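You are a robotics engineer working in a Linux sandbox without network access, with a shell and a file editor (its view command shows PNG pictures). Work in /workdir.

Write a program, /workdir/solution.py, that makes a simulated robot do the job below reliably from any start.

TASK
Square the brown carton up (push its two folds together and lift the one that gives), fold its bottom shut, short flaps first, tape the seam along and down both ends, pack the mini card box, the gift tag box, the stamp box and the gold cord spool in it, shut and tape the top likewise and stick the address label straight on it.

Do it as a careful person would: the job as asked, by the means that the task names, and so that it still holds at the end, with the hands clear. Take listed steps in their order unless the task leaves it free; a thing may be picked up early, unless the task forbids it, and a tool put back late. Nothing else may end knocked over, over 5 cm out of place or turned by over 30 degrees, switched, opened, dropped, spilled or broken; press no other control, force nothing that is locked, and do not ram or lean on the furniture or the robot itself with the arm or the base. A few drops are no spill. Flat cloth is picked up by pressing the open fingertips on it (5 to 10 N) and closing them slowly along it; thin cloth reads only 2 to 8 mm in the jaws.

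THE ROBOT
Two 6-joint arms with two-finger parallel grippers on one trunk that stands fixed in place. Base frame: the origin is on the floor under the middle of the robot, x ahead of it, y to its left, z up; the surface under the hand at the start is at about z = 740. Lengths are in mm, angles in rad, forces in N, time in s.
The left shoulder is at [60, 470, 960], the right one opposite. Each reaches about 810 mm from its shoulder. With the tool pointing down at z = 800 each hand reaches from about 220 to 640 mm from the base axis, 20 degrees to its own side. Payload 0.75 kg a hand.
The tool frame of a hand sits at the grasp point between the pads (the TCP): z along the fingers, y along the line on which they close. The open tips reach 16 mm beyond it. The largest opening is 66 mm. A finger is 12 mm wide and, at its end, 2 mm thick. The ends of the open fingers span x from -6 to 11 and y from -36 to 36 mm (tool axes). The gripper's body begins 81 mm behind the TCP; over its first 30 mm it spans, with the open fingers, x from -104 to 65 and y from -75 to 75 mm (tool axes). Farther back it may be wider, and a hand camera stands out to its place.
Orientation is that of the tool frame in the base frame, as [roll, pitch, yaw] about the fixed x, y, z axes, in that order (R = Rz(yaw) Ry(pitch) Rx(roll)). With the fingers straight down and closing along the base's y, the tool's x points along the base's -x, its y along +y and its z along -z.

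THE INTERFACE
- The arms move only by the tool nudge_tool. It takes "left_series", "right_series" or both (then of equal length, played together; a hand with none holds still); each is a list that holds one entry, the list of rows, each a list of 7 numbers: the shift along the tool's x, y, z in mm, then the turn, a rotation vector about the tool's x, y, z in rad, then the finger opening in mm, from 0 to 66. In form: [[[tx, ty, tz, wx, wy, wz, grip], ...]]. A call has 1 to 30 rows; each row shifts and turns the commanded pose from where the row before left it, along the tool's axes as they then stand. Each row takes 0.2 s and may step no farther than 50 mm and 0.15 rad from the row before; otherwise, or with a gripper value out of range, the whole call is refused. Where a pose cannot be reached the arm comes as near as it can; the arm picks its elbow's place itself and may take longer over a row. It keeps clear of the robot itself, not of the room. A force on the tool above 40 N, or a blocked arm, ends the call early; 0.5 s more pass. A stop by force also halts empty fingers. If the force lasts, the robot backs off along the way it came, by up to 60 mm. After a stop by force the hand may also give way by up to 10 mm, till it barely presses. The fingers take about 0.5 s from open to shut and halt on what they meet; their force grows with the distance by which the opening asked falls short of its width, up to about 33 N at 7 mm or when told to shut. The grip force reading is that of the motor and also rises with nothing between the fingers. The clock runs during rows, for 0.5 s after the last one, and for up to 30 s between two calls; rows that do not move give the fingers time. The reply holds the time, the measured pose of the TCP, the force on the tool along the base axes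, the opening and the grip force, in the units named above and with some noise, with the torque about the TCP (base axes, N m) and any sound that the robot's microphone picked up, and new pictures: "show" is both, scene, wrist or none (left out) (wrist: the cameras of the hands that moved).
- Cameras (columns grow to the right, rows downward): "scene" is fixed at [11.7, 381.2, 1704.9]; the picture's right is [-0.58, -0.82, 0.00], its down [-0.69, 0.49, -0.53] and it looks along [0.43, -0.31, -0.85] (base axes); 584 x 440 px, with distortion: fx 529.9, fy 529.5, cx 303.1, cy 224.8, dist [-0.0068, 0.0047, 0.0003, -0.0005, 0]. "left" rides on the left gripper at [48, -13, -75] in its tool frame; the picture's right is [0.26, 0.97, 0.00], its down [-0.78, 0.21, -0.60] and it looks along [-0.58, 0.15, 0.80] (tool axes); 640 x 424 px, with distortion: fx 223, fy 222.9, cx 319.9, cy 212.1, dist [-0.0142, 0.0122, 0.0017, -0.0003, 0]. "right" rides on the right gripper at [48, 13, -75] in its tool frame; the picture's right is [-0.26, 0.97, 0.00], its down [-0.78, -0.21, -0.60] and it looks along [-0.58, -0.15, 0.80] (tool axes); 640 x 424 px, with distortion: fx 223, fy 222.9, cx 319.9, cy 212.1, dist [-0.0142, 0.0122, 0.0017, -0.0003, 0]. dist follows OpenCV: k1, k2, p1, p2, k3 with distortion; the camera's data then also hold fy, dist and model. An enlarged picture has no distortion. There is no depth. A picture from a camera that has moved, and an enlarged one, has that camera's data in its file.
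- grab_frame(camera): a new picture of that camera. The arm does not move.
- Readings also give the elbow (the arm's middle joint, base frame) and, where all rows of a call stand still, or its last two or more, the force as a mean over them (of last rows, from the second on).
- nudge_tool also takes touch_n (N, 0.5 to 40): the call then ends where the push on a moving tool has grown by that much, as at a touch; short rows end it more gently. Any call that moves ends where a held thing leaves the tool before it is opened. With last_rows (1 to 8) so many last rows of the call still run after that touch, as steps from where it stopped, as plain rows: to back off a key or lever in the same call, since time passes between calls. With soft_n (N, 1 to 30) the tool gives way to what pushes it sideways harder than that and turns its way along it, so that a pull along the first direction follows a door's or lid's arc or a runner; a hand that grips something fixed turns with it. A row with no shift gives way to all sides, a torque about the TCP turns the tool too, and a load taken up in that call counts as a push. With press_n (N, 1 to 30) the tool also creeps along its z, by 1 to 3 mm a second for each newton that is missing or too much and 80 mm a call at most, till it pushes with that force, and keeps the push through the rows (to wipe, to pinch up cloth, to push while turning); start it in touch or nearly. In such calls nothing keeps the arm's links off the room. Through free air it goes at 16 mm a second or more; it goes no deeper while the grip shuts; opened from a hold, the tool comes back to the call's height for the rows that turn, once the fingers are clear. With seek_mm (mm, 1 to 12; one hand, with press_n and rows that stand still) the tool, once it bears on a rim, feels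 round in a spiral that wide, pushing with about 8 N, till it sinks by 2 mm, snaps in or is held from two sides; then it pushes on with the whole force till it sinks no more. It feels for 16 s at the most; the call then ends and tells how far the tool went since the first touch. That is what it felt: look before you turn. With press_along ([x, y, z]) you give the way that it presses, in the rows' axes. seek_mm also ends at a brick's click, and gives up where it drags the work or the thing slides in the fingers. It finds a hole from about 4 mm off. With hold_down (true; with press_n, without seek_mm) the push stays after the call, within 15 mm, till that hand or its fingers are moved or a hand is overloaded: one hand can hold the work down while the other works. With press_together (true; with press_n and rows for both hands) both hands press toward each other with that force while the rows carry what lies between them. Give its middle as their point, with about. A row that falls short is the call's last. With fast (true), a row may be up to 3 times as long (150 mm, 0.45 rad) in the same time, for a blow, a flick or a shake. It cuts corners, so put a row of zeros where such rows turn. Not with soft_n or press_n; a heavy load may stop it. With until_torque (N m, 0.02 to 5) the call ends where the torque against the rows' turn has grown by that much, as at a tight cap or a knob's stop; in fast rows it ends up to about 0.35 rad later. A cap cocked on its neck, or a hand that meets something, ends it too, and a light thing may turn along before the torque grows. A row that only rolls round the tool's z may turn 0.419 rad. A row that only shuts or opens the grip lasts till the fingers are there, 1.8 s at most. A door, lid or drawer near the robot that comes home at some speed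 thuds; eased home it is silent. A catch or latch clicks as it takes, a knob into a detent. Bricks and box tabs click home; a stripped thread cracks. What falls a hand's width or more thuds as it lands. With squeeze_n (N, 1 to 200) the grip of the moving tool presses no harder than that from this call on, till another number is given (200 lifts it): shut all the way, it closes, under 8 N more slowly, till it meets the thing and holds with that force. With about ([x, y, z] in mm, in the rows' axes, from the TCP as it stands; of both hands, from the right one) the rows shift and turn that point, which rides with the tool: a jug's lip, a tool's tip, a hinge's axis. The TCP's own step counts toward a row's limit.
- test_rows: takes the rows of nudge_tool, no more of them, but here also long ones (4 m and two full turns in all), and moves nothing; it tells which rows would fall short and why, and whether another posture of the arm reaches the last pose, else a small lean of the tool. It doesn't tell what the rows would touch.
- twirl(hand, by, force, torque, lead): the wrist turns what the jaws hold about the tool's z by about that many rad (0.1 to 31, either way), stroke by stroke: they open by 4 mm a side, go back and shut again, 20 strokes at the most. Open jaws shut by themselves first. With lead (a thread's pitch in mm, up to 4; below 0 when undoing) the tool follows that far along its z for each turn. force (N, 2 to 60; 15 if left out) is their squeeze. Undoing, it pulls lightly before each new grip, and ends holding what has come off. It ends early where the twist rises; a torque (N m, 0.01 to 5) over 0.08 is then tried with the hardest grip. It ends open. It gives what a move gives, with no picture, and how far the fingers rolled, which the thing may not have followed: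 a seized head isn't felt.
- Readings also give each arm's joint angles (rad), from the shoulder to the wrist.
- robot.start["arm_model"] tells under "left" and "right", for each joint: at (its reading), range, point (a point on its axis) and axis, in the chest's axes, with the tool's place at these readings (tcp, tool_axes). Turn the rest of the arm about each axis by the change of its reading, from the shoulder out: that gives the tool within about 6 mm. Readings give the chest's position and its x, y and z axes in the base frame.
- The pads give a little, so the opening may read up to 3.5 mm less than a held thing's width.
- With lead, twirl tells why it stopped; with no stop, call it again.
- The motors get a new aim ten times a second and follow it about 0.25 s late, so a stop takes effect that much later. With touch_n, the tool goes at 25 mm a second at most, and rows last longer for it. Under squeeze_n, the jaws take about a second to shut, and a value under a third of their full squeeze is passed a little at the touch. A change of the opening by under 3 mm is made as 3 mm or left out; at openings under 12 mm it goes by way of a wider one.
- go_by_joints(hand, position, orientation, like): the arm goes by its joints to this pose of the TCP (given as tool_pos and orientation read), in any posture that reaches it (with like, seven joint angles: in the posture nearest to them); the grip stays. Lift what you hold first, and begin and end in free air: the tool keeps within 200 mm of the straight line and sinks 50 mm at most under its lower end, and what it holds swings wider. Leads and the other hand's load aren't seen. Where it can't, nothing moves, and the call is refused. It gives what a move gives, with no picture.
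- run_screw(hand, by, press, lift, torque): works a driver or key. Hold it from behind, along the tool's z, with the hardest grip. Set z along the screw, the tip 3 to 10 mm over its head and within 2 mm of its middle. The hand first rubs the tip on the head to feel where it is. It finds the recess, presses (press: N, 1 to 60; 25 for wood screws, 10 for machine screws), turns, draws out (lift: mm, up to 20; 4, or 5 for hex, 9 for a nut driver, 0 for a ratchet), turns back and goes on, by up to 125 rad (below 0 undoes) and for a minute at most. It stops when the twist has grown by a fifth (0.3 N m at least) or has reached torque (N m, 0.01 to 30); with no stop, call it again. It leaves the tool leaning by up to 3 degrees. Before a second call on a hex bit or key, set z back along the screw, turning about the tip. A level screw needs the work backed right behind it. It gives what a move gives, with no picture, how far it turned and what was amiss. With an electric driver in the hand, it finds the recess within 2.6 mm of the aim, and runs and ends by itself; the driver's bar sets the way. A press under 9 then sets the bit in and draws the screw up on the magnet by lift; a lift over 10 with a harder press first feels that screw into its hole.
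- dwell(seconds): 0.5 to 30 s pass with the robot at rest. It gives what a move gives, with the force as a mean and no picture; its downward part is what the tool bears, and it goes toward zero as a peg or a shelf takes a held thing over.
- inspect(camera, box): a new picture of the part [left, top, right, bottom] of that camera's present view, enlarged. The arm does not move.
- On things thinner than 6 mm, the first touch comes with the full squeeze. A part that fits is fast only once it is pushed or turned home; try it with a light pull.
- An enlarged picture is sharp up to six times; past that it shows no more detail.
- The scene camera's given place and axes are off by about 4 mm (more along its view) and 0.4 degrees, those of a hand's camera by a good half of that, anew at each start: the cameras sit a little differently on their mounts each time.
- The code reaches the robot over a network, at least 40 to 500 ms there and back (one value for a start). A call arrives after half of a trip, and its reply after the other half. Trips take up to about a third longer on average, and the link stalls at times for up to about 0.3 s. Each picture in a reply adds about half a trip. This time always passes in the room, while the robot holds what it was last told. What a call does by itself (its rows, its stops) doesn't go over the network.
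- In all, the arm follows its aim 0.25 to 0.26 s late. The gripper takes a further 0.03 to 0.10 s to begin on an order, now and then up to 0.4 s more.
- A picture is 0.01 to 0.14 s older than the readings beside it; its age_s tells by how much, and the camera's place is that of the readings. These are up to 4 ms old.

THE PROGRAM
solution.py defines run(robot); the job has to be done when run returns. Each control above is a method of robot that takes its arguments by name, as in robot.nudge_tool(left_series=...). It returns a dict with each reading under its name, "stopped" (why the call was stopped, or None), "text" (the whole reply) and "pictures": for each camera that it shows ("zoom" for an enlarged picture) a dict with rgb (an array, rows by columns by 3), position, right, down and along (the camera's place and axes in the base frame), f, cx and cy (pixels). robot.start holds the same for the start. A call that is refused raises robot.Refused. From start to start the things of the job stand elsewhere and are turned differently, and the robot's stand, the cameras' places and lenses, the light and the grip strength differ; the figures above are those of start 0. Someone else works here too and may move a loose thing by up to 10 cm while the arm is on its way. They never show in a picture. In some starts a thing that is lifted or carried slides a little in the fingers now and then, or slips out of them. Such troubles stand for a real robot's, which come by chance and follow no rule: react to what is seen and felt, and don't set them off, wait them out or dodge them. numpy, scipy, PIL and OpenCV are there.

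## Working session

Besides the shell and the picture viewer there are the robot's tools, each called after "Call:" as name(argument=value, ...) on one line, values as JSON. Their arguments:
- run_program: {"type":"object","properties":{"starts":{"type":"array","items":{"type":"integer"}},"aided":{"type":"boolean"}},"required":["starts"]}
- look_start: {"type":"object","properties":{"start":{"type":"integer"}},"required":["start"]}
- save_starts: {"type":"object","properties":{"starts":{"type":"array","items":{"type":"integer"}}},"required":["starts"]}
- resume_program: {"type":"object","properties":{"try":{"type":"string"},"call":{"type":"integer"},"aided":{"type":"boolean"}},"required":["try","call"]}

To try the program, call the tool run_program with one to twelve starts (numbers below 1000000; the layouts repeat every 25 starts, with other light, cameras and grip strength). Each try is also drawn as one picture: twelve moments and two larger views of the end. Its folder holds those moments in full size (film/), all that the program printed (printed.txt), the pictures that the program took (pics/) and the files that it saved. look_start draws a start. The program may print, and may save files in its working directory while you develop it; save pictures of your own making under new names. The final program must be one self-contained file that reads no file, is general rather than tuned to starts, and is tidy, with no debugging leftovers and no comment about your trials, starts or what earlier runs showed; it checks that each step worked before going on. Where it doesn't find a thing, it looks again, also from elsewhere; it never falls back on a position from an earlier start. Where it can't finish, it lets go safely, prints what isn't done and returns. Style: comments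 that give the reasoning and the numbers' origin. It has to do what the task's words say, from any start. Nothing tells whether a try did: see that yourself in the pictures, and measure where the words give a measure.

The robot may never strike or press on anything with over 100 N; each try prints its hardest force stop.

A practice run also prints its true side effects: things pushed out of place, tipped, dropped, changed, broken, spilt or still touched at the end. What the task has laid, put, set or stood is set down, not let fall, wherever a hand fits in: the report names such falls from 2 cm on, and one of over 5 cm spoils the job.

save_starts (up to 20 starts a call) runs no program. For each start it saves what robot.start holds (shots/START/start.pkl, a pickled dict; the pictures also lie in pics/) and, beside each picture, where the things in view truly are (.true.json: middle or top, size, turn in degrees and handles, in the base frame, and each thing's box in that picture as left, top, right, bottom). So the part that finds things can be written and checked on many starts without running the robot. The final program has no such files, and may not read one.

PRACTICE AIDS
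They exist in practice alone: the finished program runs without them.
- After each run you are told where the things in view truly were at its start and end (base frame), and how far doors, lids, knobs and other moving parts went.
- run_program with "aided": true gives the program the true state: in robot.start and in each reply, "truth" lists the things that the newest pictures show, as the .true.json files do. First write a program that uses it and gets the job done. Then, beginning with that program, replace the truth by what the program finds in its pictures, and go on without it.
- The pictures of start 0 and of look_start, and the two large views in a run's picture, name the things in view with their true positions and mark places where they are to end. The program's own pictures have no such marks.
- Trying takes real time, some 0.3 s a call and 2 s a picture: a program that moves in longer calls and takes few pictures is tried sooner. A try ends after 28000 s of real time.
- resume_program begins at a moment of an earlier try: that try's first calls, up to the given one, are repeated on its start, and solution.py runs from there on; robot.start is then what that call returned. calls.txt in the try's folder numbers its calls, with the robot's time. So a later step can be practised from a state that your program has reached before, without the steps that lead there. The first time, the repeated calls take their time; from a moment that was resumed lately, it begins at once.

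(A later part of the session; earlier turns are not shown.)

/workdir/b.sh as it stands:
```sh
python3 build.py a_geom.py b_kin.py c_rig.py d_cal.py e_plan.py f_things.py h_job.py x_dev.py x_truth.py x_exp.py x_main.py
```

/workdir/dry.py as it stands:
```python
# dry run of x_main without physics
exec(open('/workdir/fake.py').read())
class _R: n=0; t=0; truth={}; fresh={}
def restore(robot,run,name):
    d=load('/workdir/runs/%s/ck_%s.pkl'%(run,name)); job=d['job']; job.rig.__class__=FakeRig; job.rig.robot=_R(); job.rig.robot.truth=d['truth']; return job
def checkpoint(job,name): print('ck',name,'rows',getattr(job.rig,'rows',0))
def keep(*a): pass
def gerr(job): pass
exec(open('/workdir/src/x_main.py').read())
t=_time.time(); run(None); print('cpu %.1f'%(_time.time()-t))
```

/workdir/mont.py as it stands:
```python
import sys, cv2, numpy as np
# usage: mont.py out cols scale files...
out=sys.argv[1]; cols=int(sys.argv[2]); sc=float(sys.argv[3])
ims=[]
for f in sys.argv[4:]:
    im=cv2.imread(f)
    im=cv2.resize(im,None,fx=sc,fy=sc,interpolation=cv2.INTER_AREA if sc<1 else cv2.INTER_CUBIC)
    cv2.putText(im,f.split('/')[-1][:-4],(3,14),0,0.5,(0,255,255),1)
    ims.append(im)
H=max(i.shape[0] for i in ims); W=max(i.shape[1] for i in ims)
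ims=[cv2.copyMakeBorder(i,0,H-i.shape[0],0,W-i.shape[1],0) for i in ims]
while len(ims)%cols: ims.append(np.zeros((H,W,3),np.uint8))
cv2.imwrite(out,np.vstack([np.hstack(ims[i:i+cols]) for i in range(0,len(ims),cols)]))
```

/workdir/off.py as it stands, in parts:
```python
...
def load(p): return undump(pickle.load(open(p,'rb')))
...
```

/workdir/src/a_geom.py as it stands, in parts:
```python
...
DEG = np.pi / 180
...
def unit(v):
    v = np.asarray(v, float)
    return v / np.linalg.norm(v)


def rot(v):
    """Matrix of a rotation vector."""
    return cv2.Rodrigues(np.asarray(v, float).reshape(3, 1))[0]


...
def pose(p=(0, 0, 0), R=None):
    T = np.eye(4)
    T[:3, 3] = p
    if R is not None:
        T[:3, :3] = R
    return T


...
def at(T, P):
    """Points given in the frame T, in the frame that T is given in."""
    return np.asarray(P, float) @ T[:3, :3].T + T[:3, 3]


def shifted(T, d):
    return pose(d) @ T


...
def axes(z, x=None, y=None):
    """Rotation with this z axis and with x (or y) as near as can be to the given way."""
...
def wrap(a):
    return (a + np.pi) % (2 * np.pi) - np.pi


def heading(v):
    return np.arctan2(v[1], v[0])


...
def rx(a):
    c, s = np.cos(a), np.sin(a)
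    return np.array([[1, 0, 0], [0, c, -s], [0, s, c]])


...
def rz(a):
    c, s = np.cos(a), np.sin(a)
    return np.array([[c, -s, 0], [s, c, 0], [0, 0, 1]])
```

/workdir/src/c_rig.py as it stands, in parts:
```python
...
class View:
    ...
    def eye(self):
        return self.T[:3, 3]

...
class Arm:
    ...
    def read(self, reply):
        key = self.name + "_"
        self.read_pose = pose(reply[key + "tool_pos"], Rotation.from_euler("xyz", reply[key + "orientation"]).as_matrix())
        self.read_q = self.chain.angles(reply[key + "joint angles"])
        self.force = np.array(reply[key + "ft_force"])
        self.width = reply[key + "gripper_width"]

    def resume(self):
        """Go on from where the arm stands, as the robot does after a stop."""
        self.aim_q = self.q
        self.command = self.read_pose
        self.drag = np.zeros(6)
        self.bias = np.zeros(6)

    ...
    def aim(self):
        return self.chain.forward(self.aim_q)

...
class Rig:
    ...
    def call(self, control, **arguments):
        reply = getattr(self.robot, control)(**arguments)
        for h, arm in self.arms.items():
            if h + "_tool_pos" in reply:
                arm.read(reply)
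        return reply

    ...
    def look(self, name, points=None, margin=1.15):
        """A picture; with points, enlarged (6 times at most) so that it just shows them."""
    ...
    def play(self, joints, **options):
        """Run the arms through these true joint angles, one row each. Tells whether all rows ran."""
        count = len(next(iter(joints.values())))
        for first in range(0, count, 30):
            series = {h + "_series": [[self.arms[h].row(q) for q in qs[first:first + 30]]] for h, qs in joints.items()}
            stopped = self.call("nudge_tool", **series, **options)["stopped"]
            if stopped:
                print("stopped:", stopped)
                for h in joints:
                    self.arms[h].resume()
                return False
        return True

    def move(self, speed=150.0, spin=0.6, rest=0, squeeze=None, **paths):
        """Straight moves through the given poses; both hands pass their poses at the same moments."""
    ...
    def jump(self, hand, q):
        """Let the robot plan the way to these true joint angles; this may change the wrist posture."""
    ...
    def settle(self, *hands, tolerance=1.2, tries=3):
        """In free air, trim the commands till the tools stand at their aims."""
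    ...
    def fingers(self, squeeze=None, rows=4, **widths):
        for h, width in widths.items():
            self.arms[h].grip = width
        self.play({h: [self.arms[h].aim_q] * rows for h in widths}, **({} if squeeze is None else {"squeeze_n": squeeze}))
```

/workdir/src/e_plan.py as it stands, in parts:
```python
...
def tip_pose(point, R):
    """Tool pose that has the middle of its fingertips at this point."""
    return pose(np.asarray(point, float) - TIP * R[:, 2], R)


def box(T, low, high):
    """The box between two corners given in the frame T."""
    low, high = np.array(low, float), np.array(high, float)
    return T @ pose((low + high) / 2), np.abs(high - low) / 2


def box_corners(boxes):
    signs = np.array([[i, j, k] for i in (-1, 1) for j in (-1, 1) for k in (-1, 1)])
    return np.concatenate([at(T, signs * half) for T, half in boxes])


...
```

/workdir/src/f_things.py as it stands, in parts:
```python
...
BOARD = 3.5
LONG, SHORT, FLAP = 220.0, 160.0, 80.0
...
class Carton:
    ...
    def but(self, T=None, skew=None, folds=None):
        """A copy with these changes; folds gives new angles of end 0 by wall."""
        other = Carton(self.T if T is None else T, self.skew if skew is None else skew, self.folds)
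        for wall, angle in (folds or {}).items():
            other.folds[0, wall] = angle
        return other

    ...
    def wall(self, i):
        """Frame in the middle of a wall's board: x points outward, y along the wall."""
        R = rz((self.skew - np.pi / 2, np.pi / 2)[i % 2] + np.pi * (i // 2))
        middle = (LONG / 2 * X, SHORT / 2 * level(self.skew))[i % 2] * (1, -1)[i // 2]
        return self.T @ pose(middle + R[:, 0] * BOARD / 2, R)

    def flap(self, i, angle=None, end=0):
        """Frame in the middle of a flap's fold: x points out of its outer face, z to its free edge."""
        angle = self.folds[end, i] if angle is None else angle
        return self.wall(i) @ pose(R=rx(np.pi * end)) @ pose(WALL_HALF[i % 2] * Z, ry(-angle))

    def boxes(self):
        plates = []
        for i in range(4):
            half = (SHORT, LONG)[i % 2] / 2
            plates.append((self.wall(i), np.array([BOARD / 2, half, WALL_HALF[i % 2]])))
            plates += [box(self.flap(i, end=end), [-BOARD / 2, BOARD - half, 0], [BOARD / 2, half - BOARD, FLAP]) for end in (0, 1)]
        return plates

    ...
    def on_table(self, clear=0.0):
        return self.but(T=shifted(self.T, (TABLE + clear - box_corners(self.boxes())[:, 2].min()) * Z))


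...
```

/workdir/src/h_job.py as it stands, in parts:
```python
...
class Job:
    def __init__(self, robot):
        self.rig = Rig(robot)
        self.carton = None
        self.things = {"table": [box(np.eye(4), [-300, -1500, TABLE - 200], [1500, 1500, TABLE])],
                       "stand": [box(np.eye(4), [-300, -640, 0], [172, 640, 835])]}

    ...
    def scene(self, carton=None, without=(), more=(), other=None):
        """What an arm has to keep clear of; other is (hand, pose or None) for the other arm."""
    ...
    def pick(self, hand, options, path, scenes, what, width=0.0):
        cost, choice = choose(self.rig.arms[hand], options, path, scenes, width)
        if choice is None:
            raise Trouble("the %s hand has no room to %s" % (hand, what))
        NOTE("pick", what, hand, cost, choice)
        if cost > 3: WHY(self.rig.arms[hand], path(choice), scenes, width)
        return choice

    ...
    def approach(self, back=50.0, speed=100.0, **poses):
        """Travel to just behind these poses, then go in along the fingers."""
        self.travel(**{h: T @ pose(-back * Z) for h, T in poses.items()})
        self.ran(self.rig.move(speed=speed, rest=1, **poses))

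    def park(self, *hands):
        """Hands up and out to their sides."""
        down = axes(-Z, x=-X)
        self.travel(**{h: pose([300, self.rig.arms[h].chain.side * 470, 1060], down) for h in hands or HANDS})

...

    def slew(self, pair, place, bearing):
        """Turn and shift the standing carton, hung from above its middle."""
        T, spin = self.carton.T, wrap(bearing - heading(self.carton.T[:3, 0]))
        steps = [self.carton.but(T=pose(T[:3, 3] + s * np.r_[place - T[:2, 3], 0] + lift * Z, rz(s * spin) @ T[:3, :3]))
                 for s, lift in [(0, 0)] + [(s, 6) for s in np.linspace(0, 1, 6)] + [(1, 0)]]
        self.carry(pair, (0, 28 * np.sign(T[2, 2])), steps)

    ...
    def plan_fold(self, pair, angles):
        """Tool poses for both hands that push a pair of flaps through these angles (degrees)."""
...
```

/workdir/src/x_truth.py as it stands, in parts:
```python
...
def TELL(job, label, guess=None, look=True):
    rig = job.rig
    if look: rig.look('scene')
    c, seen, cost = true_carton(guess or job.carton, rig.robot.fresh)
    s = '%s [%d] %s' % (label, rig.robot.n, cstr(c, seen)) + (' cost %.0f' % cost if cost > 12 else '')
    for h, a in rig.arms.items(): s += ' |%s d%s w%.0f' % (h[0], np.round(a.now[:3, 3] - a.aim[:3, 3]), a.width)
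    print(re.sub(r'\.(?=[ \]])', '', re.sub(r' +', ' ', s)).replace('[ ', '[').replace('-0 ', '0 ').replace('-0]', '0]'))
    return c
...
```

Call:
resume_program(try="027_start10", call=75, aided=true)

```text
start 10: the program ran to its end; ended at 237 s after 40 calls; force stops 0; side effects: none; picture: runs/030_start10/film.png
truly, at the start (base frame, mm): brown carton middle [498.0, 40.0, 742.0], turned -90.0 degrees; mini card box middle [588.0, 295.0, 761.0], turned -88.0 degrees; brown carton inside top [453.0, 40.0, 823.0], turned -90.0 degrees; gift tag box middle [498.0, 290.0, 758.0], turned -93.0 degrees; stamp box middle [410.0, 338.0, 759.0], turned -86.0 degrees; gold cord spool middle [410.0, 243.0, 761.0], turned 90.0 degrees; address label middle [447.0, -495.0, 815.0], turned -90.0 degrees; goods tray middle [498.0, 295.0, 745.0], turned -90.0 degrees; brown carton back bottom flap middle [407.0, -120.0, 751.0], turned to 0.0 degrees (shut 90.0, open 0.0); brown carton right bottom flap middle [411.0, -150.0, 745.0], turned to -0.0 degrees (shut 90.0, open 0.0); brown carton front bottom flap middle [407.0, 40.0, 742.0], turned to 0.0 degrees (shut 90.0, open 0.0); brown carton left bottom flap middle [411.0, 70.0, 748.0], turned to 0.0 degrees (shut 90.0, open 0.0); brown carton back wall middle [498.0, -120.0, 751.0], turned to 178.0 degrees (shut 90.0, open 0.0); brown carton right wall middle [498.0, -150.0, 745.0], turned to 2.0 degrees (shut 90.0, open 0.0); brown carton left wall middle [498.0, 70.0, 748.0], turned to 2.0 degrees (shut 90.0, open 0.0); brown carton back top flap middle [589.0, -120.0, 751.0], turned to 0.0 degrees (shut 90.0, open 0.0)
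truly, at the end (base frame, mm): brown carton middle [497.0, 40.0, 742.0], turned -79.0 degrees; mini card box middle [588.0, 295.0, 761.0], turned -88.0 degrees; brown carton inside top [453.0, 32.0, 823.0], turned -79.0 degrees; gift tag box middle [498.0, 290.0, 758.0], turned -93.0 degrees; stamp box middle [410.0, 338.0, 759.0], turned -86.0 degrees; gold cord spool middle [410.0, 243.0, 761.0], turned 90.0 degrees; address label middle [447.0, -495.0, 815.0], turned -90.0 degrees; brown carton right bottom flap middle [432.0, -82.0, 823.0], turned to 0.0 degrees (shut 90.0, open 0.0); brown carton right wall middle [518.0, -65.0, 824.0], turned to 93.0 degrees (shut 90.0, open 0.0); goods tray middle [498.0, 295.0, 745.0], turned -90.0 degrees; brown carton back bottom flap middle [406.0, 31.0, 905.0], turned to 0.1 degrees (shut 90.0, open 0.0); brown carton front bottom flap middle [407.0, 22.0, 742.0], turned to 0.1 degrees (shut 90.0, open 0.0); brown carton left top flap middle [560.0, 171.0, 823.0], turned to 0.0 degrees (shut 90.0, open 0.0); brown carton left bottom flap middle [388.0, 138.0, 823.0], turned to -1.2 degrees (shut 90.0, open 0.0); brown carton right top flap middle [604.0, -48.0, 823.0], turned to 0.0 degrees (shut 90.0, open 0.0); brown carton back wall middle [495.0, 49.0, 905.0], turned to 87.0 degrees (shut 90.0, open 0.0)
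truly, parts that move: brown carton back bottom flap turns from 90 (shut) to 0 (open) degrees: 0 at the start, 0 to 0.1 on the way, 0.1 at the end; brown carton right bottom flap turns from 90 (shut) to 0 (open) degrees: -0 at the start, -0 to -0 on the way, 0 at the end; brown carton front bottom flap turns from 90 (shut) to 0 (open) degrees: 0 at the start, 0 to 0.1 on the way, 0.1 at the end; brown carton left bottom flap turns from 90 (shut) to 0 (open) degrees: 0 at the start, -1.2 to 0 on the way, -1.2 at the end; brown carton back wall turns from 90 (shut) to 0 (open) degrees: 178 at the start, 85.4 to 178 on the way, 87 at the end; brown carton right wall turns from 90 (shut) to 0 (open) degrees: 2 at the start, 2 to 94.6 on the way, 93 at the end; brown carton left wall turns from 90 (shut) to 0 (open) degrees: 2 at the start, 2 to 94.6 on the way, 93 at the end; brown carton back top flap turns from 90 (shut) to 0 (open) degrees: 0 at the start, 0 to 0.1 on the way, 0.1 at the end
?] |l d[1 2 3] w0 |r d[0 0 1] w0
 plan [0 0 57] [90] K[475 12 823] hd -85 up[0 -57 0] skew 97 F0[0,?,?,0] F1[0,0,-1,0] |l d[-4 -6 11] w0 |r d[-2 1 1] w0
turned [93] K[474 29 823] hd -86 up[0 57 0] skew 94 F0[0,0,-1,?] F1[0,0,?,?] |l d[0 1 -2] w0 |r d[0 3 1] w0
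== checkpoint up at call 93, t=204.8
   pick fold a flap left 4.85 (z[ 0.78 -0.59 -0.21] y[0.62 0.74 0.26],0,45,-25)
       #0 short 2 ball[-10 -8 -20] at[342 159 862] strain 0.2[ -53 30 142 163 70 -162]
       #5 short 2 ball[ -50 -9 -108] at[316 143 922] strain 0.2[ -53 33 127 162 59 -158]
       #6 short 9 ball[ -50 -9 -108] at[328 145 922] strain 0.3[ -51 34 126 164 58 -159]
       #7 short 8 ball[ -50 -9 -108] at[339 149 921] strain 0.5[ -49 34 125 166 58 -159]
   pick fold a flap right 3.38 (z[ 0.76  0.65 -0.04] y[ 0.11 -0.06  0.99],0,45,0)
       #0 short 3 ball[ 10 -8 -20] at[ 357 -115 819] strain 0.6[ 54 45 129 -166 82 -85]
       #1 short 2 ball[ 0 0 -200] at[ 226 -221 832] strain 0.3[ 56 45 126 -164 79 -86]
       #3 short 1 ball[ -8 -62 -86] at[ 322 -124 763] strain 0.2[ 57 47 120 -163 75 -87]
       #4 short 2 ball[ -8 -62 -86] at[ 334 -115 762] strain 0.3[ 56 47 117 -163 73 -88]
   [call 95] right hand out of reach, approached as far as the arm can: row 12 (row 12: the arm would meet the robot's body; short by 11.0 mm and 0.052 rad) | the right forearm leant on something, up to 22 N
   [call 96] the right forearm leant on something, up to 20 N
a15 [98] K[474 27 823] hd -86 up[0 57 0] skew 93 F0[0,0,-1,0] F1[0,?,?,?] |l d[111 164 44] w0 |r d[38 -33 10] w0
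a30 [100] K[474 27 823] hd -86 up[0 57 0] skew 93 F0[0,0,-1,0] F1[0,?,?,?] |l d[115 166 42] w0 |r d[41 -32 10] w0
a50 [102] K[475 32 823] hd -87 up[0 57 0] skew 93 F0[0,0,-1,0] F1[0,?,?,?] |l d[118 175 45] w0 |r d[41 -32 11] w0
a70 [104] K[483 39 823] hd -84 up[0 57 0] skew 93 F0[0,0,-1,0] F1[0,?,?,?] |l d[121 183 48] w0 |r d[42 -35 12] w0
a90 [106] K[492 44 823] hd -80 up[0 57 0] skew 93 F0[0,0,?,0] F1[0,0,?,?] |l d[119 190 51] w0 |r d[44 -38 12] w0
a105 [108] K[496 44 823] hd -79 up[0 57 0] skew 93 F0[0,0,?,0] F1[0,0,?,?] |l d[116 196 51] w0 |r d[43 -40 12] w0
a120 [110] K[496 44 823] hd -79 up[0 57 0] skew 93 F0[0,0,?,0] F1[0,0,?,?] |l d[112 203 50] w0 |r d[43 -41 11] w0
held [112] K[496 44 823] hd -79 up[0 57 0] skew 93 F0[0,0,?,0] F1[0,0,?,?] |l d[112 203 50] w0 |r d[43 -41 11] w0
off [114] K[496 44 823] hd -79 up[0 57 0] skew 93 F0[0,0,-1,0] F1[0,?,?,?] |l d[91 142 43] w0 |r d[35 -32 9] w0
== checkpoint short at call 115, t=237.0
```

```bash
cd /workdir && head -30 runs/030_start10/printed.txt | cut -c1-260; ls runs/030_start10/pics | head -40
```

```text
free [77] K[505 54 823] hd -87 up[0 57 0] skew 93 F0[0,0,-1,0] F1[0,0,?,?] |l d[-1 0 0] w0 |r d[0 1 2] w66
   roll [-0.05  7.38 32.  ] 77.00
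   pick take hold of the carton left 0.41 (z[ 0.05 -0.96 -0.28] y[ 0.66  0.25 -0.71],1)
   pick take hold of the carton right 0.25 (z[-0.05  0.93 -0.37] y[0.28 0.37 0.88],1)
squeezed [82] K[507 52 824] hd -89 up[0 57 0] skew 92 F0[0,0,-1,0] F1[0,0,?,?] |l d[5 10 -1] w0 |r d[7 -9 -2] w0
 plan [0 45 36] [84] K[469 15 824] hd -83 up[0 57 0] skew 88 F0[0,0,-1,?] F1[0,0,0,?] |l d[1 1 -1] w0 |r d[3 -2 -1] w0
 plan [0 13 56] [86] K[469 15 824] hd -83 up[0 57 0] skew 88 F0[0,0,-1,0] F1[0,0,?,?] |l d[-1 1 -1] w0 |r d[0 0 -1] w0
 plan [0 6 57] [88] K[469 15 824] hd -83 up[0 57 0] skew 88 F0[0,0,-1,0] F1[0,0,?,?] |l d[1 2 3] w0 |r d[0 0 1] w0
 plan [0 0 57] [90] K[475 12 823] hd -85 up[0 -57 0] skew 97 F0[0,?,?,0] F1[0,0,-1,0] |l d[-4 -6 11] w0 |r d[-2 1 1] w0
turned [93] K[474 29 823] hd -86 up[0 57 0] skew 94 F0[0,0,-1,?] F1[0,0,?,?] |l d[0 1 -2] w0 |r d[0 3 1] w0
== checkpoint up at call 93, t=204.8
   pick fold a flap left 4.85 (z[ 0.78 -0.59 -0.21] y[0.62 0.74 0.26],0,45,-25)
       #0 short 2 ball[-10 -8 -20] at[342 159 862] strain 0.2[ -53 30 142 163 70 -162]
       #5 short 2 ball[ -50 -9 -108] at[316 143 922] strain 0.2[ -53 33 127 162 59 -158]
       #6 short 9 ball[ -50 -9 -108] at[328 145 922] strain 0.3[ -51 34 126 164 58 -159]
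       #7 short 8 ball[ -50 -9 -108] at[339 149 921] strain 0.5[ -49 34 125 166 58 -159]
   pick fold a flap right 3.38 (z[ 0.76  0.65 -0.04] y[ 0.11 -0.06  0.99],0,45,0)
       #0 short 3 ball[ 10 -8 -20] at[ 357 -115 819] strain 0.6[ 54 45 129 -166 82 -85]
       #1 short 2 ball[ 0 0 -200] at[ 226 -221 832] strain 0.3[ 56 45 126 -164 79 -86]
       #3 short 1 ball[ -8 -62 -86] at[ 322 -124 763] strain 0.2[ 57 47 120 -163 75 -87]
       #4 short 2 ball[ -8 -62 -86] at[ 334 -115 762] strain 0.3[ 56 47 117 -163 73 -88]
   [call 95] right hand out of reach, approached as far as the arm can: row 12 (row 12: the arm would meet the robot's body; short by 11.0 mm and 0.052 rad) | the right forearm leant on something, up to 22 N
   [call 96] the right forearm leant on something, up to 20 N
a15 [98] K[474 27 823] hd -86 up[0 57 0] skew 93 F0[0,0,-1,0] F1[0,?,?,?] |l d[111 164 44] w0 |r d[38 -33 10] w0
a30 [100] K[474 27 823] hd -86 up[0 57 0] skew 93 F0[0,0,-1,0] F1[0,?,?,?] |l d[115 166 42] w0 |r d[41 -32 10] w0
a50 [102] K[475 32 823] hd -87 up[0 57 0] skew 93 F0[0,0,-1,0] F1[0,?,?,?] |l d[118 175 45] w0 |r d[41 -32 11] w0
a70 [104] K[483 39 823] hd -84 up[0 57 0] skew 93 F0[0,0,-1,0] F1[0,?,?,?] |l d[121 183 48] w0 |r d[42 -35 12] w0
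a90 [106] K[492 44 823] hd -80 up[0 57 0] skew 93 F0[0,0,?,0] F1[0,0,?,?] |l d[119 190 51] w0 |r d[44 -38 12] w0
a105 [108] K[496 44 823] hd -79 up[0 57 0] skew 93 F0[0,0,?,0] F1[0,0,?,?] |l d[116 196 51] w0 |r d[43 -40 12] w0
a120 [110] K[496 44 823] hd -79 up[0 57 0] skew 93 F0[0,0,?,0] F1[0,0,?,?] |l d[112 203 50] w0 |r d[43 -41 11] w0
099_scene.json
099_scene.png
101_scene.json
101_scene.png
107_scene.json
107_scene.png
109_scene.json
109_scene.png
111_scene.json
111_scene.png
113_scene.json
113_scene.png
115_scene.json
115_scene.png
118_scene.json
118_scene.png
124_scene.json
124_scene.png
126_scene.json
126_scene.png
128_scene.json
128_scene.png
130_scene.json
130_scene.png
132_scene.json
132_scene.png
134_scene.json
134_scene.png
136_scene.json
136_scene.png
138_scene.json
138_scene.png
140_scene.json
140_scene.png
141_zoom.json
141_zoom.png
```

View /workdir/runs/030_start10/film.png

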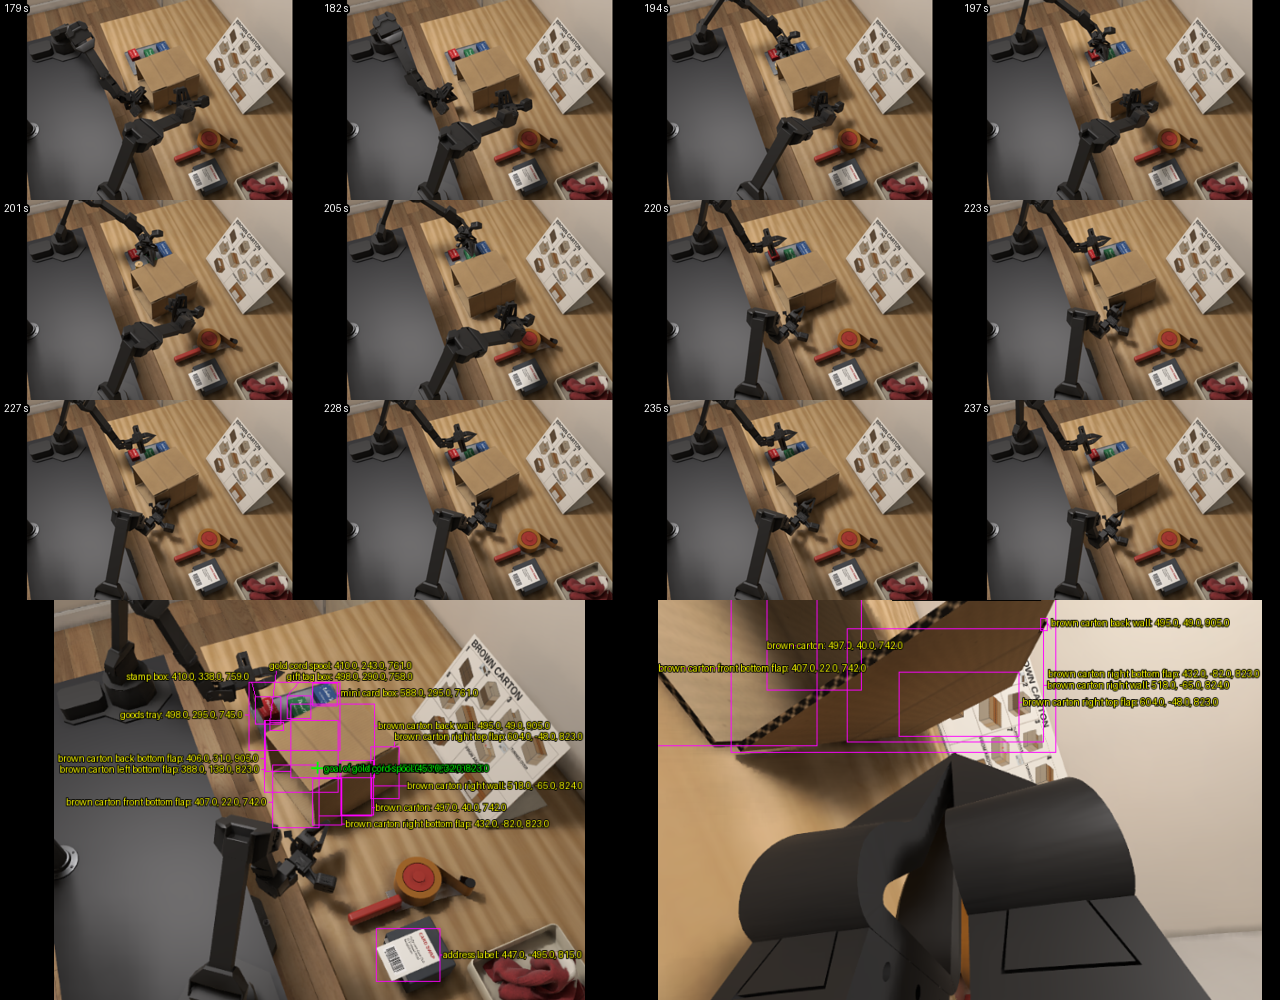

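```bash
cd /workdir && python3 mont.py v/m.png 2 1.2 runs/030_start10/pics/{101,107,109,111}_scene.png; sed -n 75,96p runs/030_start10/calls.txt | cut -c1-200
```

```text
75 179.5 s grab_frame
76 182.3 s nudge_tool
77 182.4 s grab_frame
78 190.2 s nudge_tool
79 191.3 s nudge_tool
80 192.5 s nudge_tool
81 194.1 s nudge_tool
82 194.2 s grab_frame
83 196.6 s nudge_tool
84 196.6 s grab_frame
85 198.6 s nudge_tool
86 198.6 s grab_frame
87 200.6 s nudge_tool
88 200.6 s grab_frame
89 201.8 s nudge_tool
90 201.8 s grab_frame
91 203.0 s nudge_tool
92 204.8 s nudge_tool
93 204.8 s grab_frame
94 214.2 s nudge_tool
95 217.2 s nudge_tool
96 218.5 s nudge_tool
```

View /workdir/v/m.png

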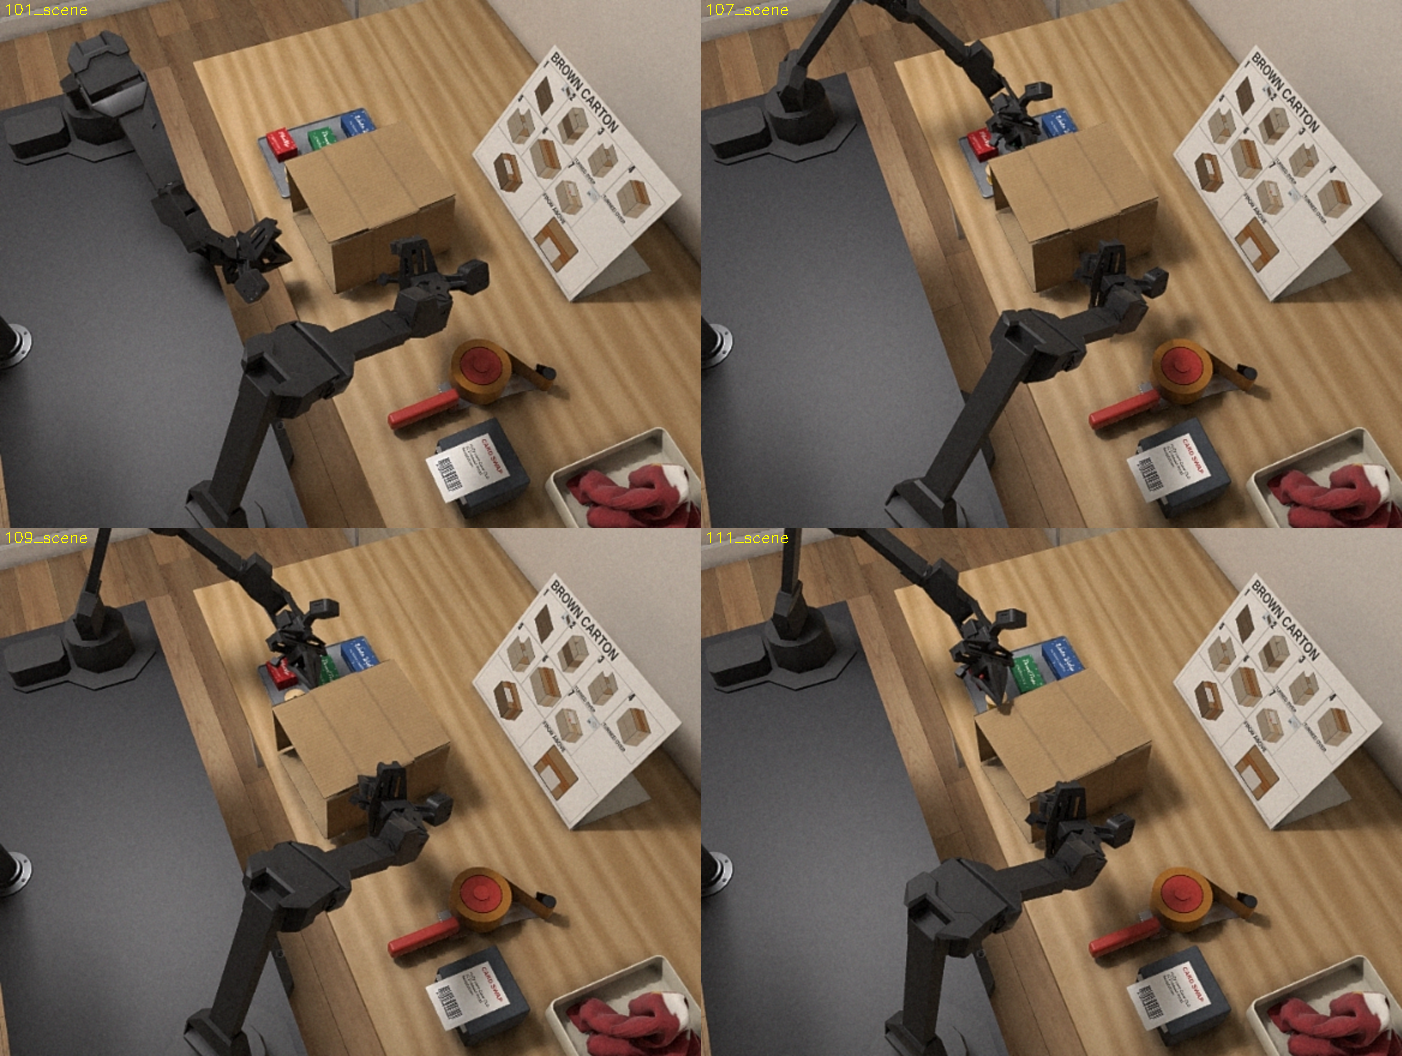

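```bash
cd /workdir && head -20 runs/029_start10/printed.txt | cut -c1-260; head -20 runs/028_start10/printed.txt | cut -c1-260; ls runs/030_start10; python3 - <<'E'
import json
t=json.load(open('/workdir/shots/10/pics/000_scene.true.json'))
for x in t['things'][:6]: print(x)
E
```

```text
free [77] K[505 54 823] hd -87 up[0 57 0] skew 93 F0[0,0,-1,0] F1[0,0,?,?] |l d[-1 0 0] w0 |r d[0 1 2] w66
   turn left 66.00 (0.62,(280,24,280,0))
   turn left 0.00 (0.62,(280,24,280,0))
   turn right 66.00 (0.39,(320,-12,320,0))
   turn right 0.00 (0.39,(320,-12,320,0))
squeezed [82] K[514 54 824] hd -86 up[0 57 0] skew 92 F0[0,0,-1,?] F1[0,0,?,?] |l d[6 14 1] w66 |r d[11 -12 4] w0
half [84] K[488 28 874] hd -89 up[13 56 3] skew 71 F0[0,0,-1,0] F1[0,0,?,0] |l d[7 12 -2] w66 |r d[5 -5 1] w0
over [86] K[449 -17 854] hd -81 up[17 -55 0] skew 115 F0[0,0,?,0] F1[0,?,-1,0] |l d[8 9 3] w66 |r d[6 -6 2] w0
down [88] K[451 -21 847] hd -81 up[13 -56 0] skew 113 F0[0,0,?,0] F1[0,?,-1,0] |l d[8 7 10] w65 |r d[9 -12 5] w0
turned [90] K[443 -19 823] hd -84 up[0 -57 0] skew 98 F0[0,?,0,0] F1[0,?,-1,0] |l d[-1 -1 2] w66 |r d[0 1 3] w0
== checkpoint up at call 90, t=207.6
   pick fold a flap left 6.32 (z[-0.29 -0.95 -0.14] y[ 0.29  0.05 -0.96],0,45,25)
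       #0 short 2 ball[ 8 62 -86] at[560 213 802] strain 0.8[-17 63 60 -83 86 48]
       #1 short 3 ball[ 8 62 -86] at[563 193 799] strain 1.1[-18 65 56 -84 85 46]
       #2 short -1 ball[ 8 62 -86] at[560 182 798] strain 1.2[-20 66 55 -84 84 46]
       #3 short -5 ball[ 5 -3 7] at[510 76 846] strain 1.2[-21 65 56 -85 82 46]
Traceback (most recent call last):
free [77] K[505 54 823] hd -87 up[0 57 0] skew 93 F0[0,0,-1,0] F1[0,0,?,?] |l d[-1 0 0] w0 |r d[0 1 2] w66
   turn left 66.00 (0.62,(280,24,280,0))
   turn left 0.00 (0.62,(280,24,280,0))
   turn right 66.00 (0.39,(320,-12,320,0))
   turn right 0.00 (0.39,(320,-12,320,0))
Traceback (most recent call last):
  File "solution.py", line 1197, in run
    job.turn(0,-90*DEG,[450,-20],-90*DEG)
    ~~~~~~~~^^^^^^^^^^^^^^^^^^^^^^^^^^^^^
  File "solution.py", line 1018, in turn
    self.approach(back=40, **{h: holding(h, choices[h], -10)[0] for h in HANDS})
    ~~~~~~~~~~~~~^^^^^^^^^^^^^^^^^^^^^^^^^^^^^^^^^^^^^^^^^^^^^^^^^^^^^^^^^^^^^^^
  File "solution.py", line 907, in approach
    self.travel(**{h: T @ pose(-back * Z) for h, T in poses.items()})
    ~~~~~~~~~~~^^^^^^^^^^^^^^^^^^^^^^^^^^^^^^^^^^^^^^^^^^^^^^^^^^^^^^
  File "solution.py", line 892, in travel
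calls.txt
ck_short.pkl
ck_up.pkl
film
film.png
pics
printed.txt
solution.py
{'name': 'brown carton', 'centre': [498.0, 40.0, 742.0], 'size': [220.0, 101.0, 4.0], 'yaw': -90.0, 'tilt': 0, 'foot_top_z': [740.0, 743.0]}
{'name': 'mini card box', 'centre': [588.0, 295.0, 761.0], 'size': [120.0, 56.0, 34.0], 'yaw': -88.0, 'tilt': 0, 'foot_top_z': [744.0, 778.0], 'box': [284, 91, 321, 134]}
{'name': 'brown carton inside', 'top': [453.0, 40.0, 823.0], 'size': [208.0, 148.0], 'yaw': -90.0}
{'name': 'gift tag box', 'centre': [498.0, 290.0, 758.0], 'size': [104.0, 54.0, 28.0], 'yaw': -93.0, 'tilt': 0, 'foot_top_z': [744.0, 772.0], 'box': [258, 105, 283, 143]}
{'name': 'stamp box', 'centre': [410.0, 338.0, 759.0], 'size': [70.0, 48.0, 30.0], 'yaw': -86.0, 'tilt': 0, 'foot_top_z': [744.0, 774.0]}
{'name': 'gold cord spool', 'centre': [410.0, 243.0, 761.0], 'size': [46.0, 46.0, 34.0], 'yaw': 90.0, 'tilt': 0, 'foot_top_z': [744.0, 778.0]}
```

```bash
cd /workdir
cat > src/x_main.py <<'E'
def run(robot):
    job=restore(robot,'027_start10','open'); rig=job.rig
    L=rig.left.now
    rig.move(left=[shifted(L,[-3,0,3]),shifted(L,[-60,0,60])],right=rig.right.aim@pose(-40*Z),speed=60)
    job.carton=TELL(job,'free')
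    R={'left':axes([0.05,-0.96,-0.28],y=X),'right':axes([-0.05,0.93,-0.37],y=X)}
    def hold(depth,lift=0):
        return {h:shifted(tip_pose(at(job.carton.wall(w),[BOARD/2-depth,0,10]),R[h]),lift*Z) for h,w in (('left',2),('right',0))}
    rig.left.grip=rig.right.grip=0
    job.approach(back=20,**hold(-12))
    checkpoint(job,'near')
    for width in (0,30):
        rig.fingers(left=width,right=width)
        for depth in (9,15,22):
            rig.move(speed=30,rest=1,**hold(depth))
            TELL(job,'w%d d%d'%(width,depth))
            rig.move(speed=40,rest=2,**hold(depth,25))
            TELL(job,'   up')
            rig.move(speed=40,rest=1,**hold(depth,0))
            rig.move(speed=40,rest=1,**hold(-12))
            job.carton=TELL(job,'   off')
            rig.move(speed=40,rest=1,**hold(-12))
E
sh b.sh && python3 dry.py
```

```text
ck near rows 54
cpu 1.6
```

Call:
resume_program(try="027_start10", call=75, aided=true)

```text
start 10: the program ran to its end; ended at 248 s after 54 calls; force stops 0; side effects: swap right is still touched; swap gun is still touched; picture: runs/031_start10/film.png
truly, at the start (base frame, mm): brown carton middle [498.0, 40.0, 742.0], turned -90.0 degrees; mini card box middle [588.0, 295.0, 761.0], turned -88.0 degrees; brown carton inside top [453.0, 40.0, 823.0], turned -90.0 degrees; gift tag box middle [498.0, 290.0, 758.0], turned -93.0 degrees; stamp box middle [410.0, 338.0, 759.0], turned -86.0 degrees; gold cord spool middle [410.0, 243.0, 761.0], turned 90.0 degrees; address label middle [447.0, -495.0, 815.0], turned -90.0 degrees; goods tray middle [498.0, 295.0, 745.0], turned -90.0 degrees; brown carton back bottom flap middle [407.0, -120.0, 751.0], turned to 0.0 degrees (shut 90.0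, open 0.0); brown carton right bottom flap middle [411.0, -150.0, 745.0], turned to -0.0 degrees (shut 90.0, open 0.0); brown carton front bottom flap middle [407.0, 40.0, 742.0], turned to 0.0 degrees (shut 90.0, open 0.0); brown carton left bottom flap middle [411.0, 70.0, 748.0], turned to 0.0 degrees (shut 90.0, open 0.0); brown carton back wall middle [498.0, -120.0, 751.0], turned to 178.0 degrees (shut 90.0, open 0.0); brown carton right wall middle [498.0, -150.0, 745.0], turned to 2.0 degrees (shut 90.0, open 0.0); brown carton left wall middle [498.0, 70.0, 748.0], turned to 2.0 degrees (shut 90.0, open 0.0); brown carton back top flap middle [589.0, -120.0, 751.0], turned to 0.0 degrees (shut 90.0, open 0.0)
truly, at the end (base frame, mm): brown carton middle [511.0, -65.0, 742.0], turned -88.0 degrees; mini card box middle [588.0, 295.0, 761.0], turned -88.0 degrees; gift tag box middle [498.0, 290.0, 758.0], turned -93.0 degrees; stamp box middle [410.0, 338.0, 759.0], turned -86.0 degrees; gold cord spool middle [410.0, 243.0, 761.0], turned 90.0 degrees; address label middle [447.0, -495.0, 815.0], turned -90.0 degrees; brown carton right wall middle [513.0, -150.0, 820.0], turned to 109.5 degrees (shut 90.0, open 0.0); brown carton right bottom flap middle [426.0, -153.0, 819.0], turned to 0.0 degrees (shut 90.0, open 0.0); brown carton left bottom flap middle [419.0, 72.0, 818.0], turned to -1.2 degrees (shut 90.0, open 0.0); brown carton right top flap middle [601.0, -147.0, 819.0], turned to 0.0 degrees (shut 90.0, open 0.0); brown carton back wall middle [509.0, -11.0, 896.0], turned to 70.5 degrees (shut 90.0, open 0.0); brown carton front bottom flap middle [420.0, -68.0, 742.0], turned to 0.1 degrees (shut 90.0, open 0.0); brown carton back bottom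 flap middle [418.0, -14.0, 896.0], turned to 0.0 degrees (shut 90.0, open 0.0); brown carton front top flap middle [602.0, -62.0, 742.0], turned to 0.0 degrees (shut 90.0, open 0.0); brown carton back top flap middle [600.0, -9.0, 896.0], turned to 0.0 degrees (shut 90.0, open 0.0); goods tray middle [498.0, 295.0, 745.0], turned -90.0 degrees
truly, parts that move: brown carton back bottom flap turns from 90 (shut) to 0 (open) degrees: 0 at the start, 0 to 0 on the way, 0 at the end; brown carton right bottom flap turns from 90 (shut) to 0 (open) degrees: -0 at the start, -0 to -0 on the way, 0 at the end; brown carton front bottom flap turns from 90 (shut) to 0 (open) degrees: 0 at the start, 0 to 0.1 on the way, 0.1 at the end; brown carton left bottom flap turns from 90 (shut) to 0 (open) degrees: 0 at the start, -1.2 to 0 on the way, -1.2 at the end; brown carton back wall turns from 90 (shut) to 0 (open) degrees: 178 at the start, 45 to 178 on the way, 70.5 at the end; brown carton right wall turns from 90 (shut) to 0 (open) degrees: 2 at the start, 2 to 135 on the way, 109.5 at the end; brown carton left wall turns from 90 (shut) to 0 (open) degrees: 2 at the start, 2 to 135 on the way, 109.5 at the end; brown carton back top flap turns from 90 (shut) to 0 (open) degrees: 0 at the start, 0 to 0 on the way, 0 at the end
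free [77] K[505 54 823] hd -87 up[0 57 0] skew 93 F0[0,0,-1,0] F1[0,0,?,?] |l d[-1 0 0] w0 |r d[0 1 2] w66
== checkpoint near at call 79, t=191.6
w0 d9 [82] K[508 53 823] hd -88 up[0 57 0] skew 93 F0[0,0,-1,?] F1[0,0,?,?] |l d[6 11 4] w0 |r d[10 -10 2] w0
 up [84] K[508 52 833] hd -88 up[-5 57 0] skew 96 F0[0,0,-1,?] F1[0,0,?,?] |l d[5 10 -1] w0 |r d[8 -10 -1] w0
 off [87] K[508 48 823] hd -87 up[0 57 0] skew 93 F0[0,0,-1,0] F1[0,0,?,?] |l d[-2 1 1] w0 |r d[-1 -1 1] w0
w0 d15 [90] K[515 47 824] hd -88 up[0 57 0] skew 92 F0[0,0,-1,?] F1[0,0,?,?] |l d[10 17 3] w0 |r d[14 -16 1] w0
 up [92] K[517 43 833] hd -86 up[-6 57 0] skew 108 F0[0,0,-1,?] F1[0,0,?,?] |l d[7 13 -2] w0 |r d[13 -13 -1] w0
 off [95] K[513 34 821] hd -84 up[0 57 0] skew 103 F0[0,0,-1,0] F1[0,?,?,?] |l d[-2 0 0] w0 |r d[2 -1 0] w0
w0 d22 [98] K[522 31 824] hd -87 up[0 57 0] skew 97 F0[0,0,-1,?] F1[0,0,?,?] |l d[13 21 0] w0 |r d[21 -23 4] w0
 up [100] K[523 24 831] hd -83 up[-8 57 0] skew 122 F0[0,0,-1,0] F1[0,0,?,?] |l d[7 14 -5] w0 |r d[14 -15 5] w0
 off [103] K[511 16 815] hd -80 up[0 57 0] skew 117 F0[0,?,-1,0] F1[0,0,?,?] |l d[-1 1 1] w0 |r d[0 1 1] w0
w30 d9 [107] K[514 12 819] hd -83 up[0 57 0] skew 109 F0[0,0,-1,0] F1[0,0,?,?] |l d[4 8 -4] w30 |r d[10 -11 7] w30
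 up [109] K[512 11 833] hd -83 up[-6 57 0] skew 110 F0[0,0,-1,0] F1[0,0,?,?] |l d[4 6 -3] w30 |r d[7 -8 1] w30
 off [112] K[508 4 822] hd -84 up[0 57 0] skew 102 F0[0,?,-1,0] F1[0,?,?,0] |l d[-1 1 1] w30 |r d[0 -1 3] w30
w30 d15 [115] K[511 0 823] hd -87 up[0 57 0] skew 96 F0[0,0,-1,?] F1[0,0,?,0] |l d[8 14 0] w30 |r d[15 -19 3] w30
 up [117] K[511 0 833] hd -87 up[-6 57 0] skew 107 F0[0,0,-1,0] F1[0,0,?,?] |l d[8 14 -4] w30 |r d[11 -12 1] w30
 off [120] K[507 -8 821] hd -85 up[0 57 0] skew 105 F0[0,0,-1,0] F1[0,?,?,0] |l d[-1 -2 0] w30 |r d[0 2 0] w30
w30 d22 [123] K[516 -12 822] hd -89 up[0 57 0] skew 100 F0[0,0,-1,?] F1[0,0,?,0] |l d[15 22 -1] w30 |r d[19 -24 5] w30
 up [125] K[516 -18 832] hd -87 up[-8 57 0] skew 123 F0[0,0,-1,0] F1[0,0,?,?] |l d[11 15 -3] w30 |r d[12 -15 3] w30
 off [128] K[510 -27 814] hd -88 up[0 57 0] skew 118 F0[0,0,-1,0] F1[0,?,?,0] |l d[-1 -1 0] w30 |r d[0 2 1] w30
```

```bash
cd /workdir
python3 - <<'E'
import re
p='/workdir/src/h_job.py'; s=open(p).read()
s=s.replace('''    def slew(self''','''    def stand_up(self, place, bearing):
        """Raise the lying carton by its upper flap, so that this end comes on top; the other end slides on the table."""
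        rig, carton = self.rig, self.carton
        wall = 1 if carton.T[2, 1] > 0 else 3
        axis, spin = np.cross(carton.T[:3, 2], Z), wrap(bearing - heading(carton.T[:3, 0]))
        cartons = []
        for s in np.linspace(0, 1, 10):
            way = carton.T[:3, 3] + s * np.r_[place - carton.T[:2, 3], 0]
            cartons.append(carton.but(T=pose(way, rz(s * spin) @ rot(unit(axis) * s * np.pi / 2) @ carton.T[:3, :3])).on_table())
        scenes = [self.scene(c, without=["carton"], more=[b for k, b in enumerate(c.boxes()) if k != 3 * wall + 1]) for c in cartons]

        def holding(choice):
            aside, slant, side = choice
            grasp = pose([0, aside, FLAP - 10], axes(rx(slant * DEG) @ -Z, y=side * X))
            return [c.flap(wall) @ grasp for c in cartons]

        def path(choice):
            poses = holding(choice)
            return [poses[0] @ pose(-45 * Z)] + poses

        options = [((aside / 50) ** 2 + (slant / 45) ** 2, (aside, slant, side))
                   for aside in range(-60, 61, 20) for slant in range(-50, 51, 10) for side in (1, -1)]
        choice = self.pick("right", options, path, scenes[:1] + scenes, "take the carton by a flap", 30.0)
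        poses = holding(choice)
        rig.right.grip = 36
        self.approach(back=45, right=poses[0])
        rig.settle("right", tries=1)
        rig.fingers(right=0, squeeze=15, rows=6)
        TELL(self, "gripped")
        for k in range(1, len(cartons), 3):
            rig.move(speed=100, rest=1, right=poses[k:k + 3])
            TELL(self, "  plan %s" % np.round(cartons[k + 2].T[:3, 3]), cartons[k + 2])
        self.carton = cartons[-1]
        rig.fingers(right=36)
        rig.move(speed=80, right=poses[-1] @ pose(-45 * Z))
        self.carton = TELL(self, "stood")

    def slew(self''')
open(p,'w').write(s)
p='/workdir/src/c_rig.py'; s=open(p).read()
s=s.replace('''            stopped = self.call("nudge_tool", **series, **options)["stopped"]
            if stopped:
                print("stopped:", stopped)
                for h in joints:
                    self.arms[h].resume()
                return False''','''            reply = self.call("nudge_tool", **series, **options)
            if reply["stopped"] or "out of reach" in reply["text"]:
                print("stopped:", reply["stopped"] or "out of reach")
                for h in joints:
                    self.arms[h].resume()
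                    self.jump(h, self.arms[h].q)
                return False''')
open(p,'w').write(s)
p='/workdir/src/h_job.py'; s=open(p).read()
s=s.replace("[172, 640, 835]","[180, 640, 840]")
open(p,'w').write(s)
E
cat > src/x_main.py <<'E'
def run(robot):
    job=restore(robot,'027_start10','open'); rig=job.rig
    job.things['stand']=[box(np.eye(4), [-300, -640, 0], [180, 640, 840])]
    L=rig.left.now
    rig.move(left=[shifted(L,[-3,0,3]),shifted(L,[-60,0,60])],right=rig.right.aim@pose(-40*Z),speed=60)
    job.carton=TELL(job,'free')
    job.park('left')
    job.stand_up(np.array([440,0]),-90*DEG)
    checkpoint(job,'up')
    A=[-10,15,30,50,70,90,105,120]
    P=job.plan_fold(0,A)
    rig.left.grip=rig.right.grip=0
    job.approach(**{h:p[0] for h,p in P.items()})
    for k in range(1,len(A)):
        rig.move(speed=50,rest=2,**{h:p[k] for h,p in P.items()}); TELL(job,'a%d'%A[k])
    rig.call('dwell',seconds=4); TELL(job,'held')
    rig.move(speed=80,rest=2,**{h:p[-1]@pose(-90*Z) for h,p in P.items()}); job.carton=TELL(job,'off')
    rig.look('scene',box_corners(job.carton.boxes()))
    checkpoint(job,'short')
E
sh b.sh && python3 dry.py
```

```text
   pick take the carton by a flap right 3.38 (-60,30,-1)
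  !! jump right [  60.   17.  105. -110.   25.   45.] [ 58.  16. 102. -90.  20.  26.]
  !! jump right [ 58.  16. 102. -90.  20.  26.] [ 56.  15.  98. -64.  18.   2.]
ck up rows 156
   pick fold a flap left 1.31 (z[ 0.03 -0.6  -0.8 ] y[-0.85 -0.44  0.3 ],20,62,0)
   pick fold a flap right 1.27 (z[-0.03  0.6  -0.8 ] y[0.79 0.51 0.35],20,62,0)
ck short rows 261
cpu 2.7
```

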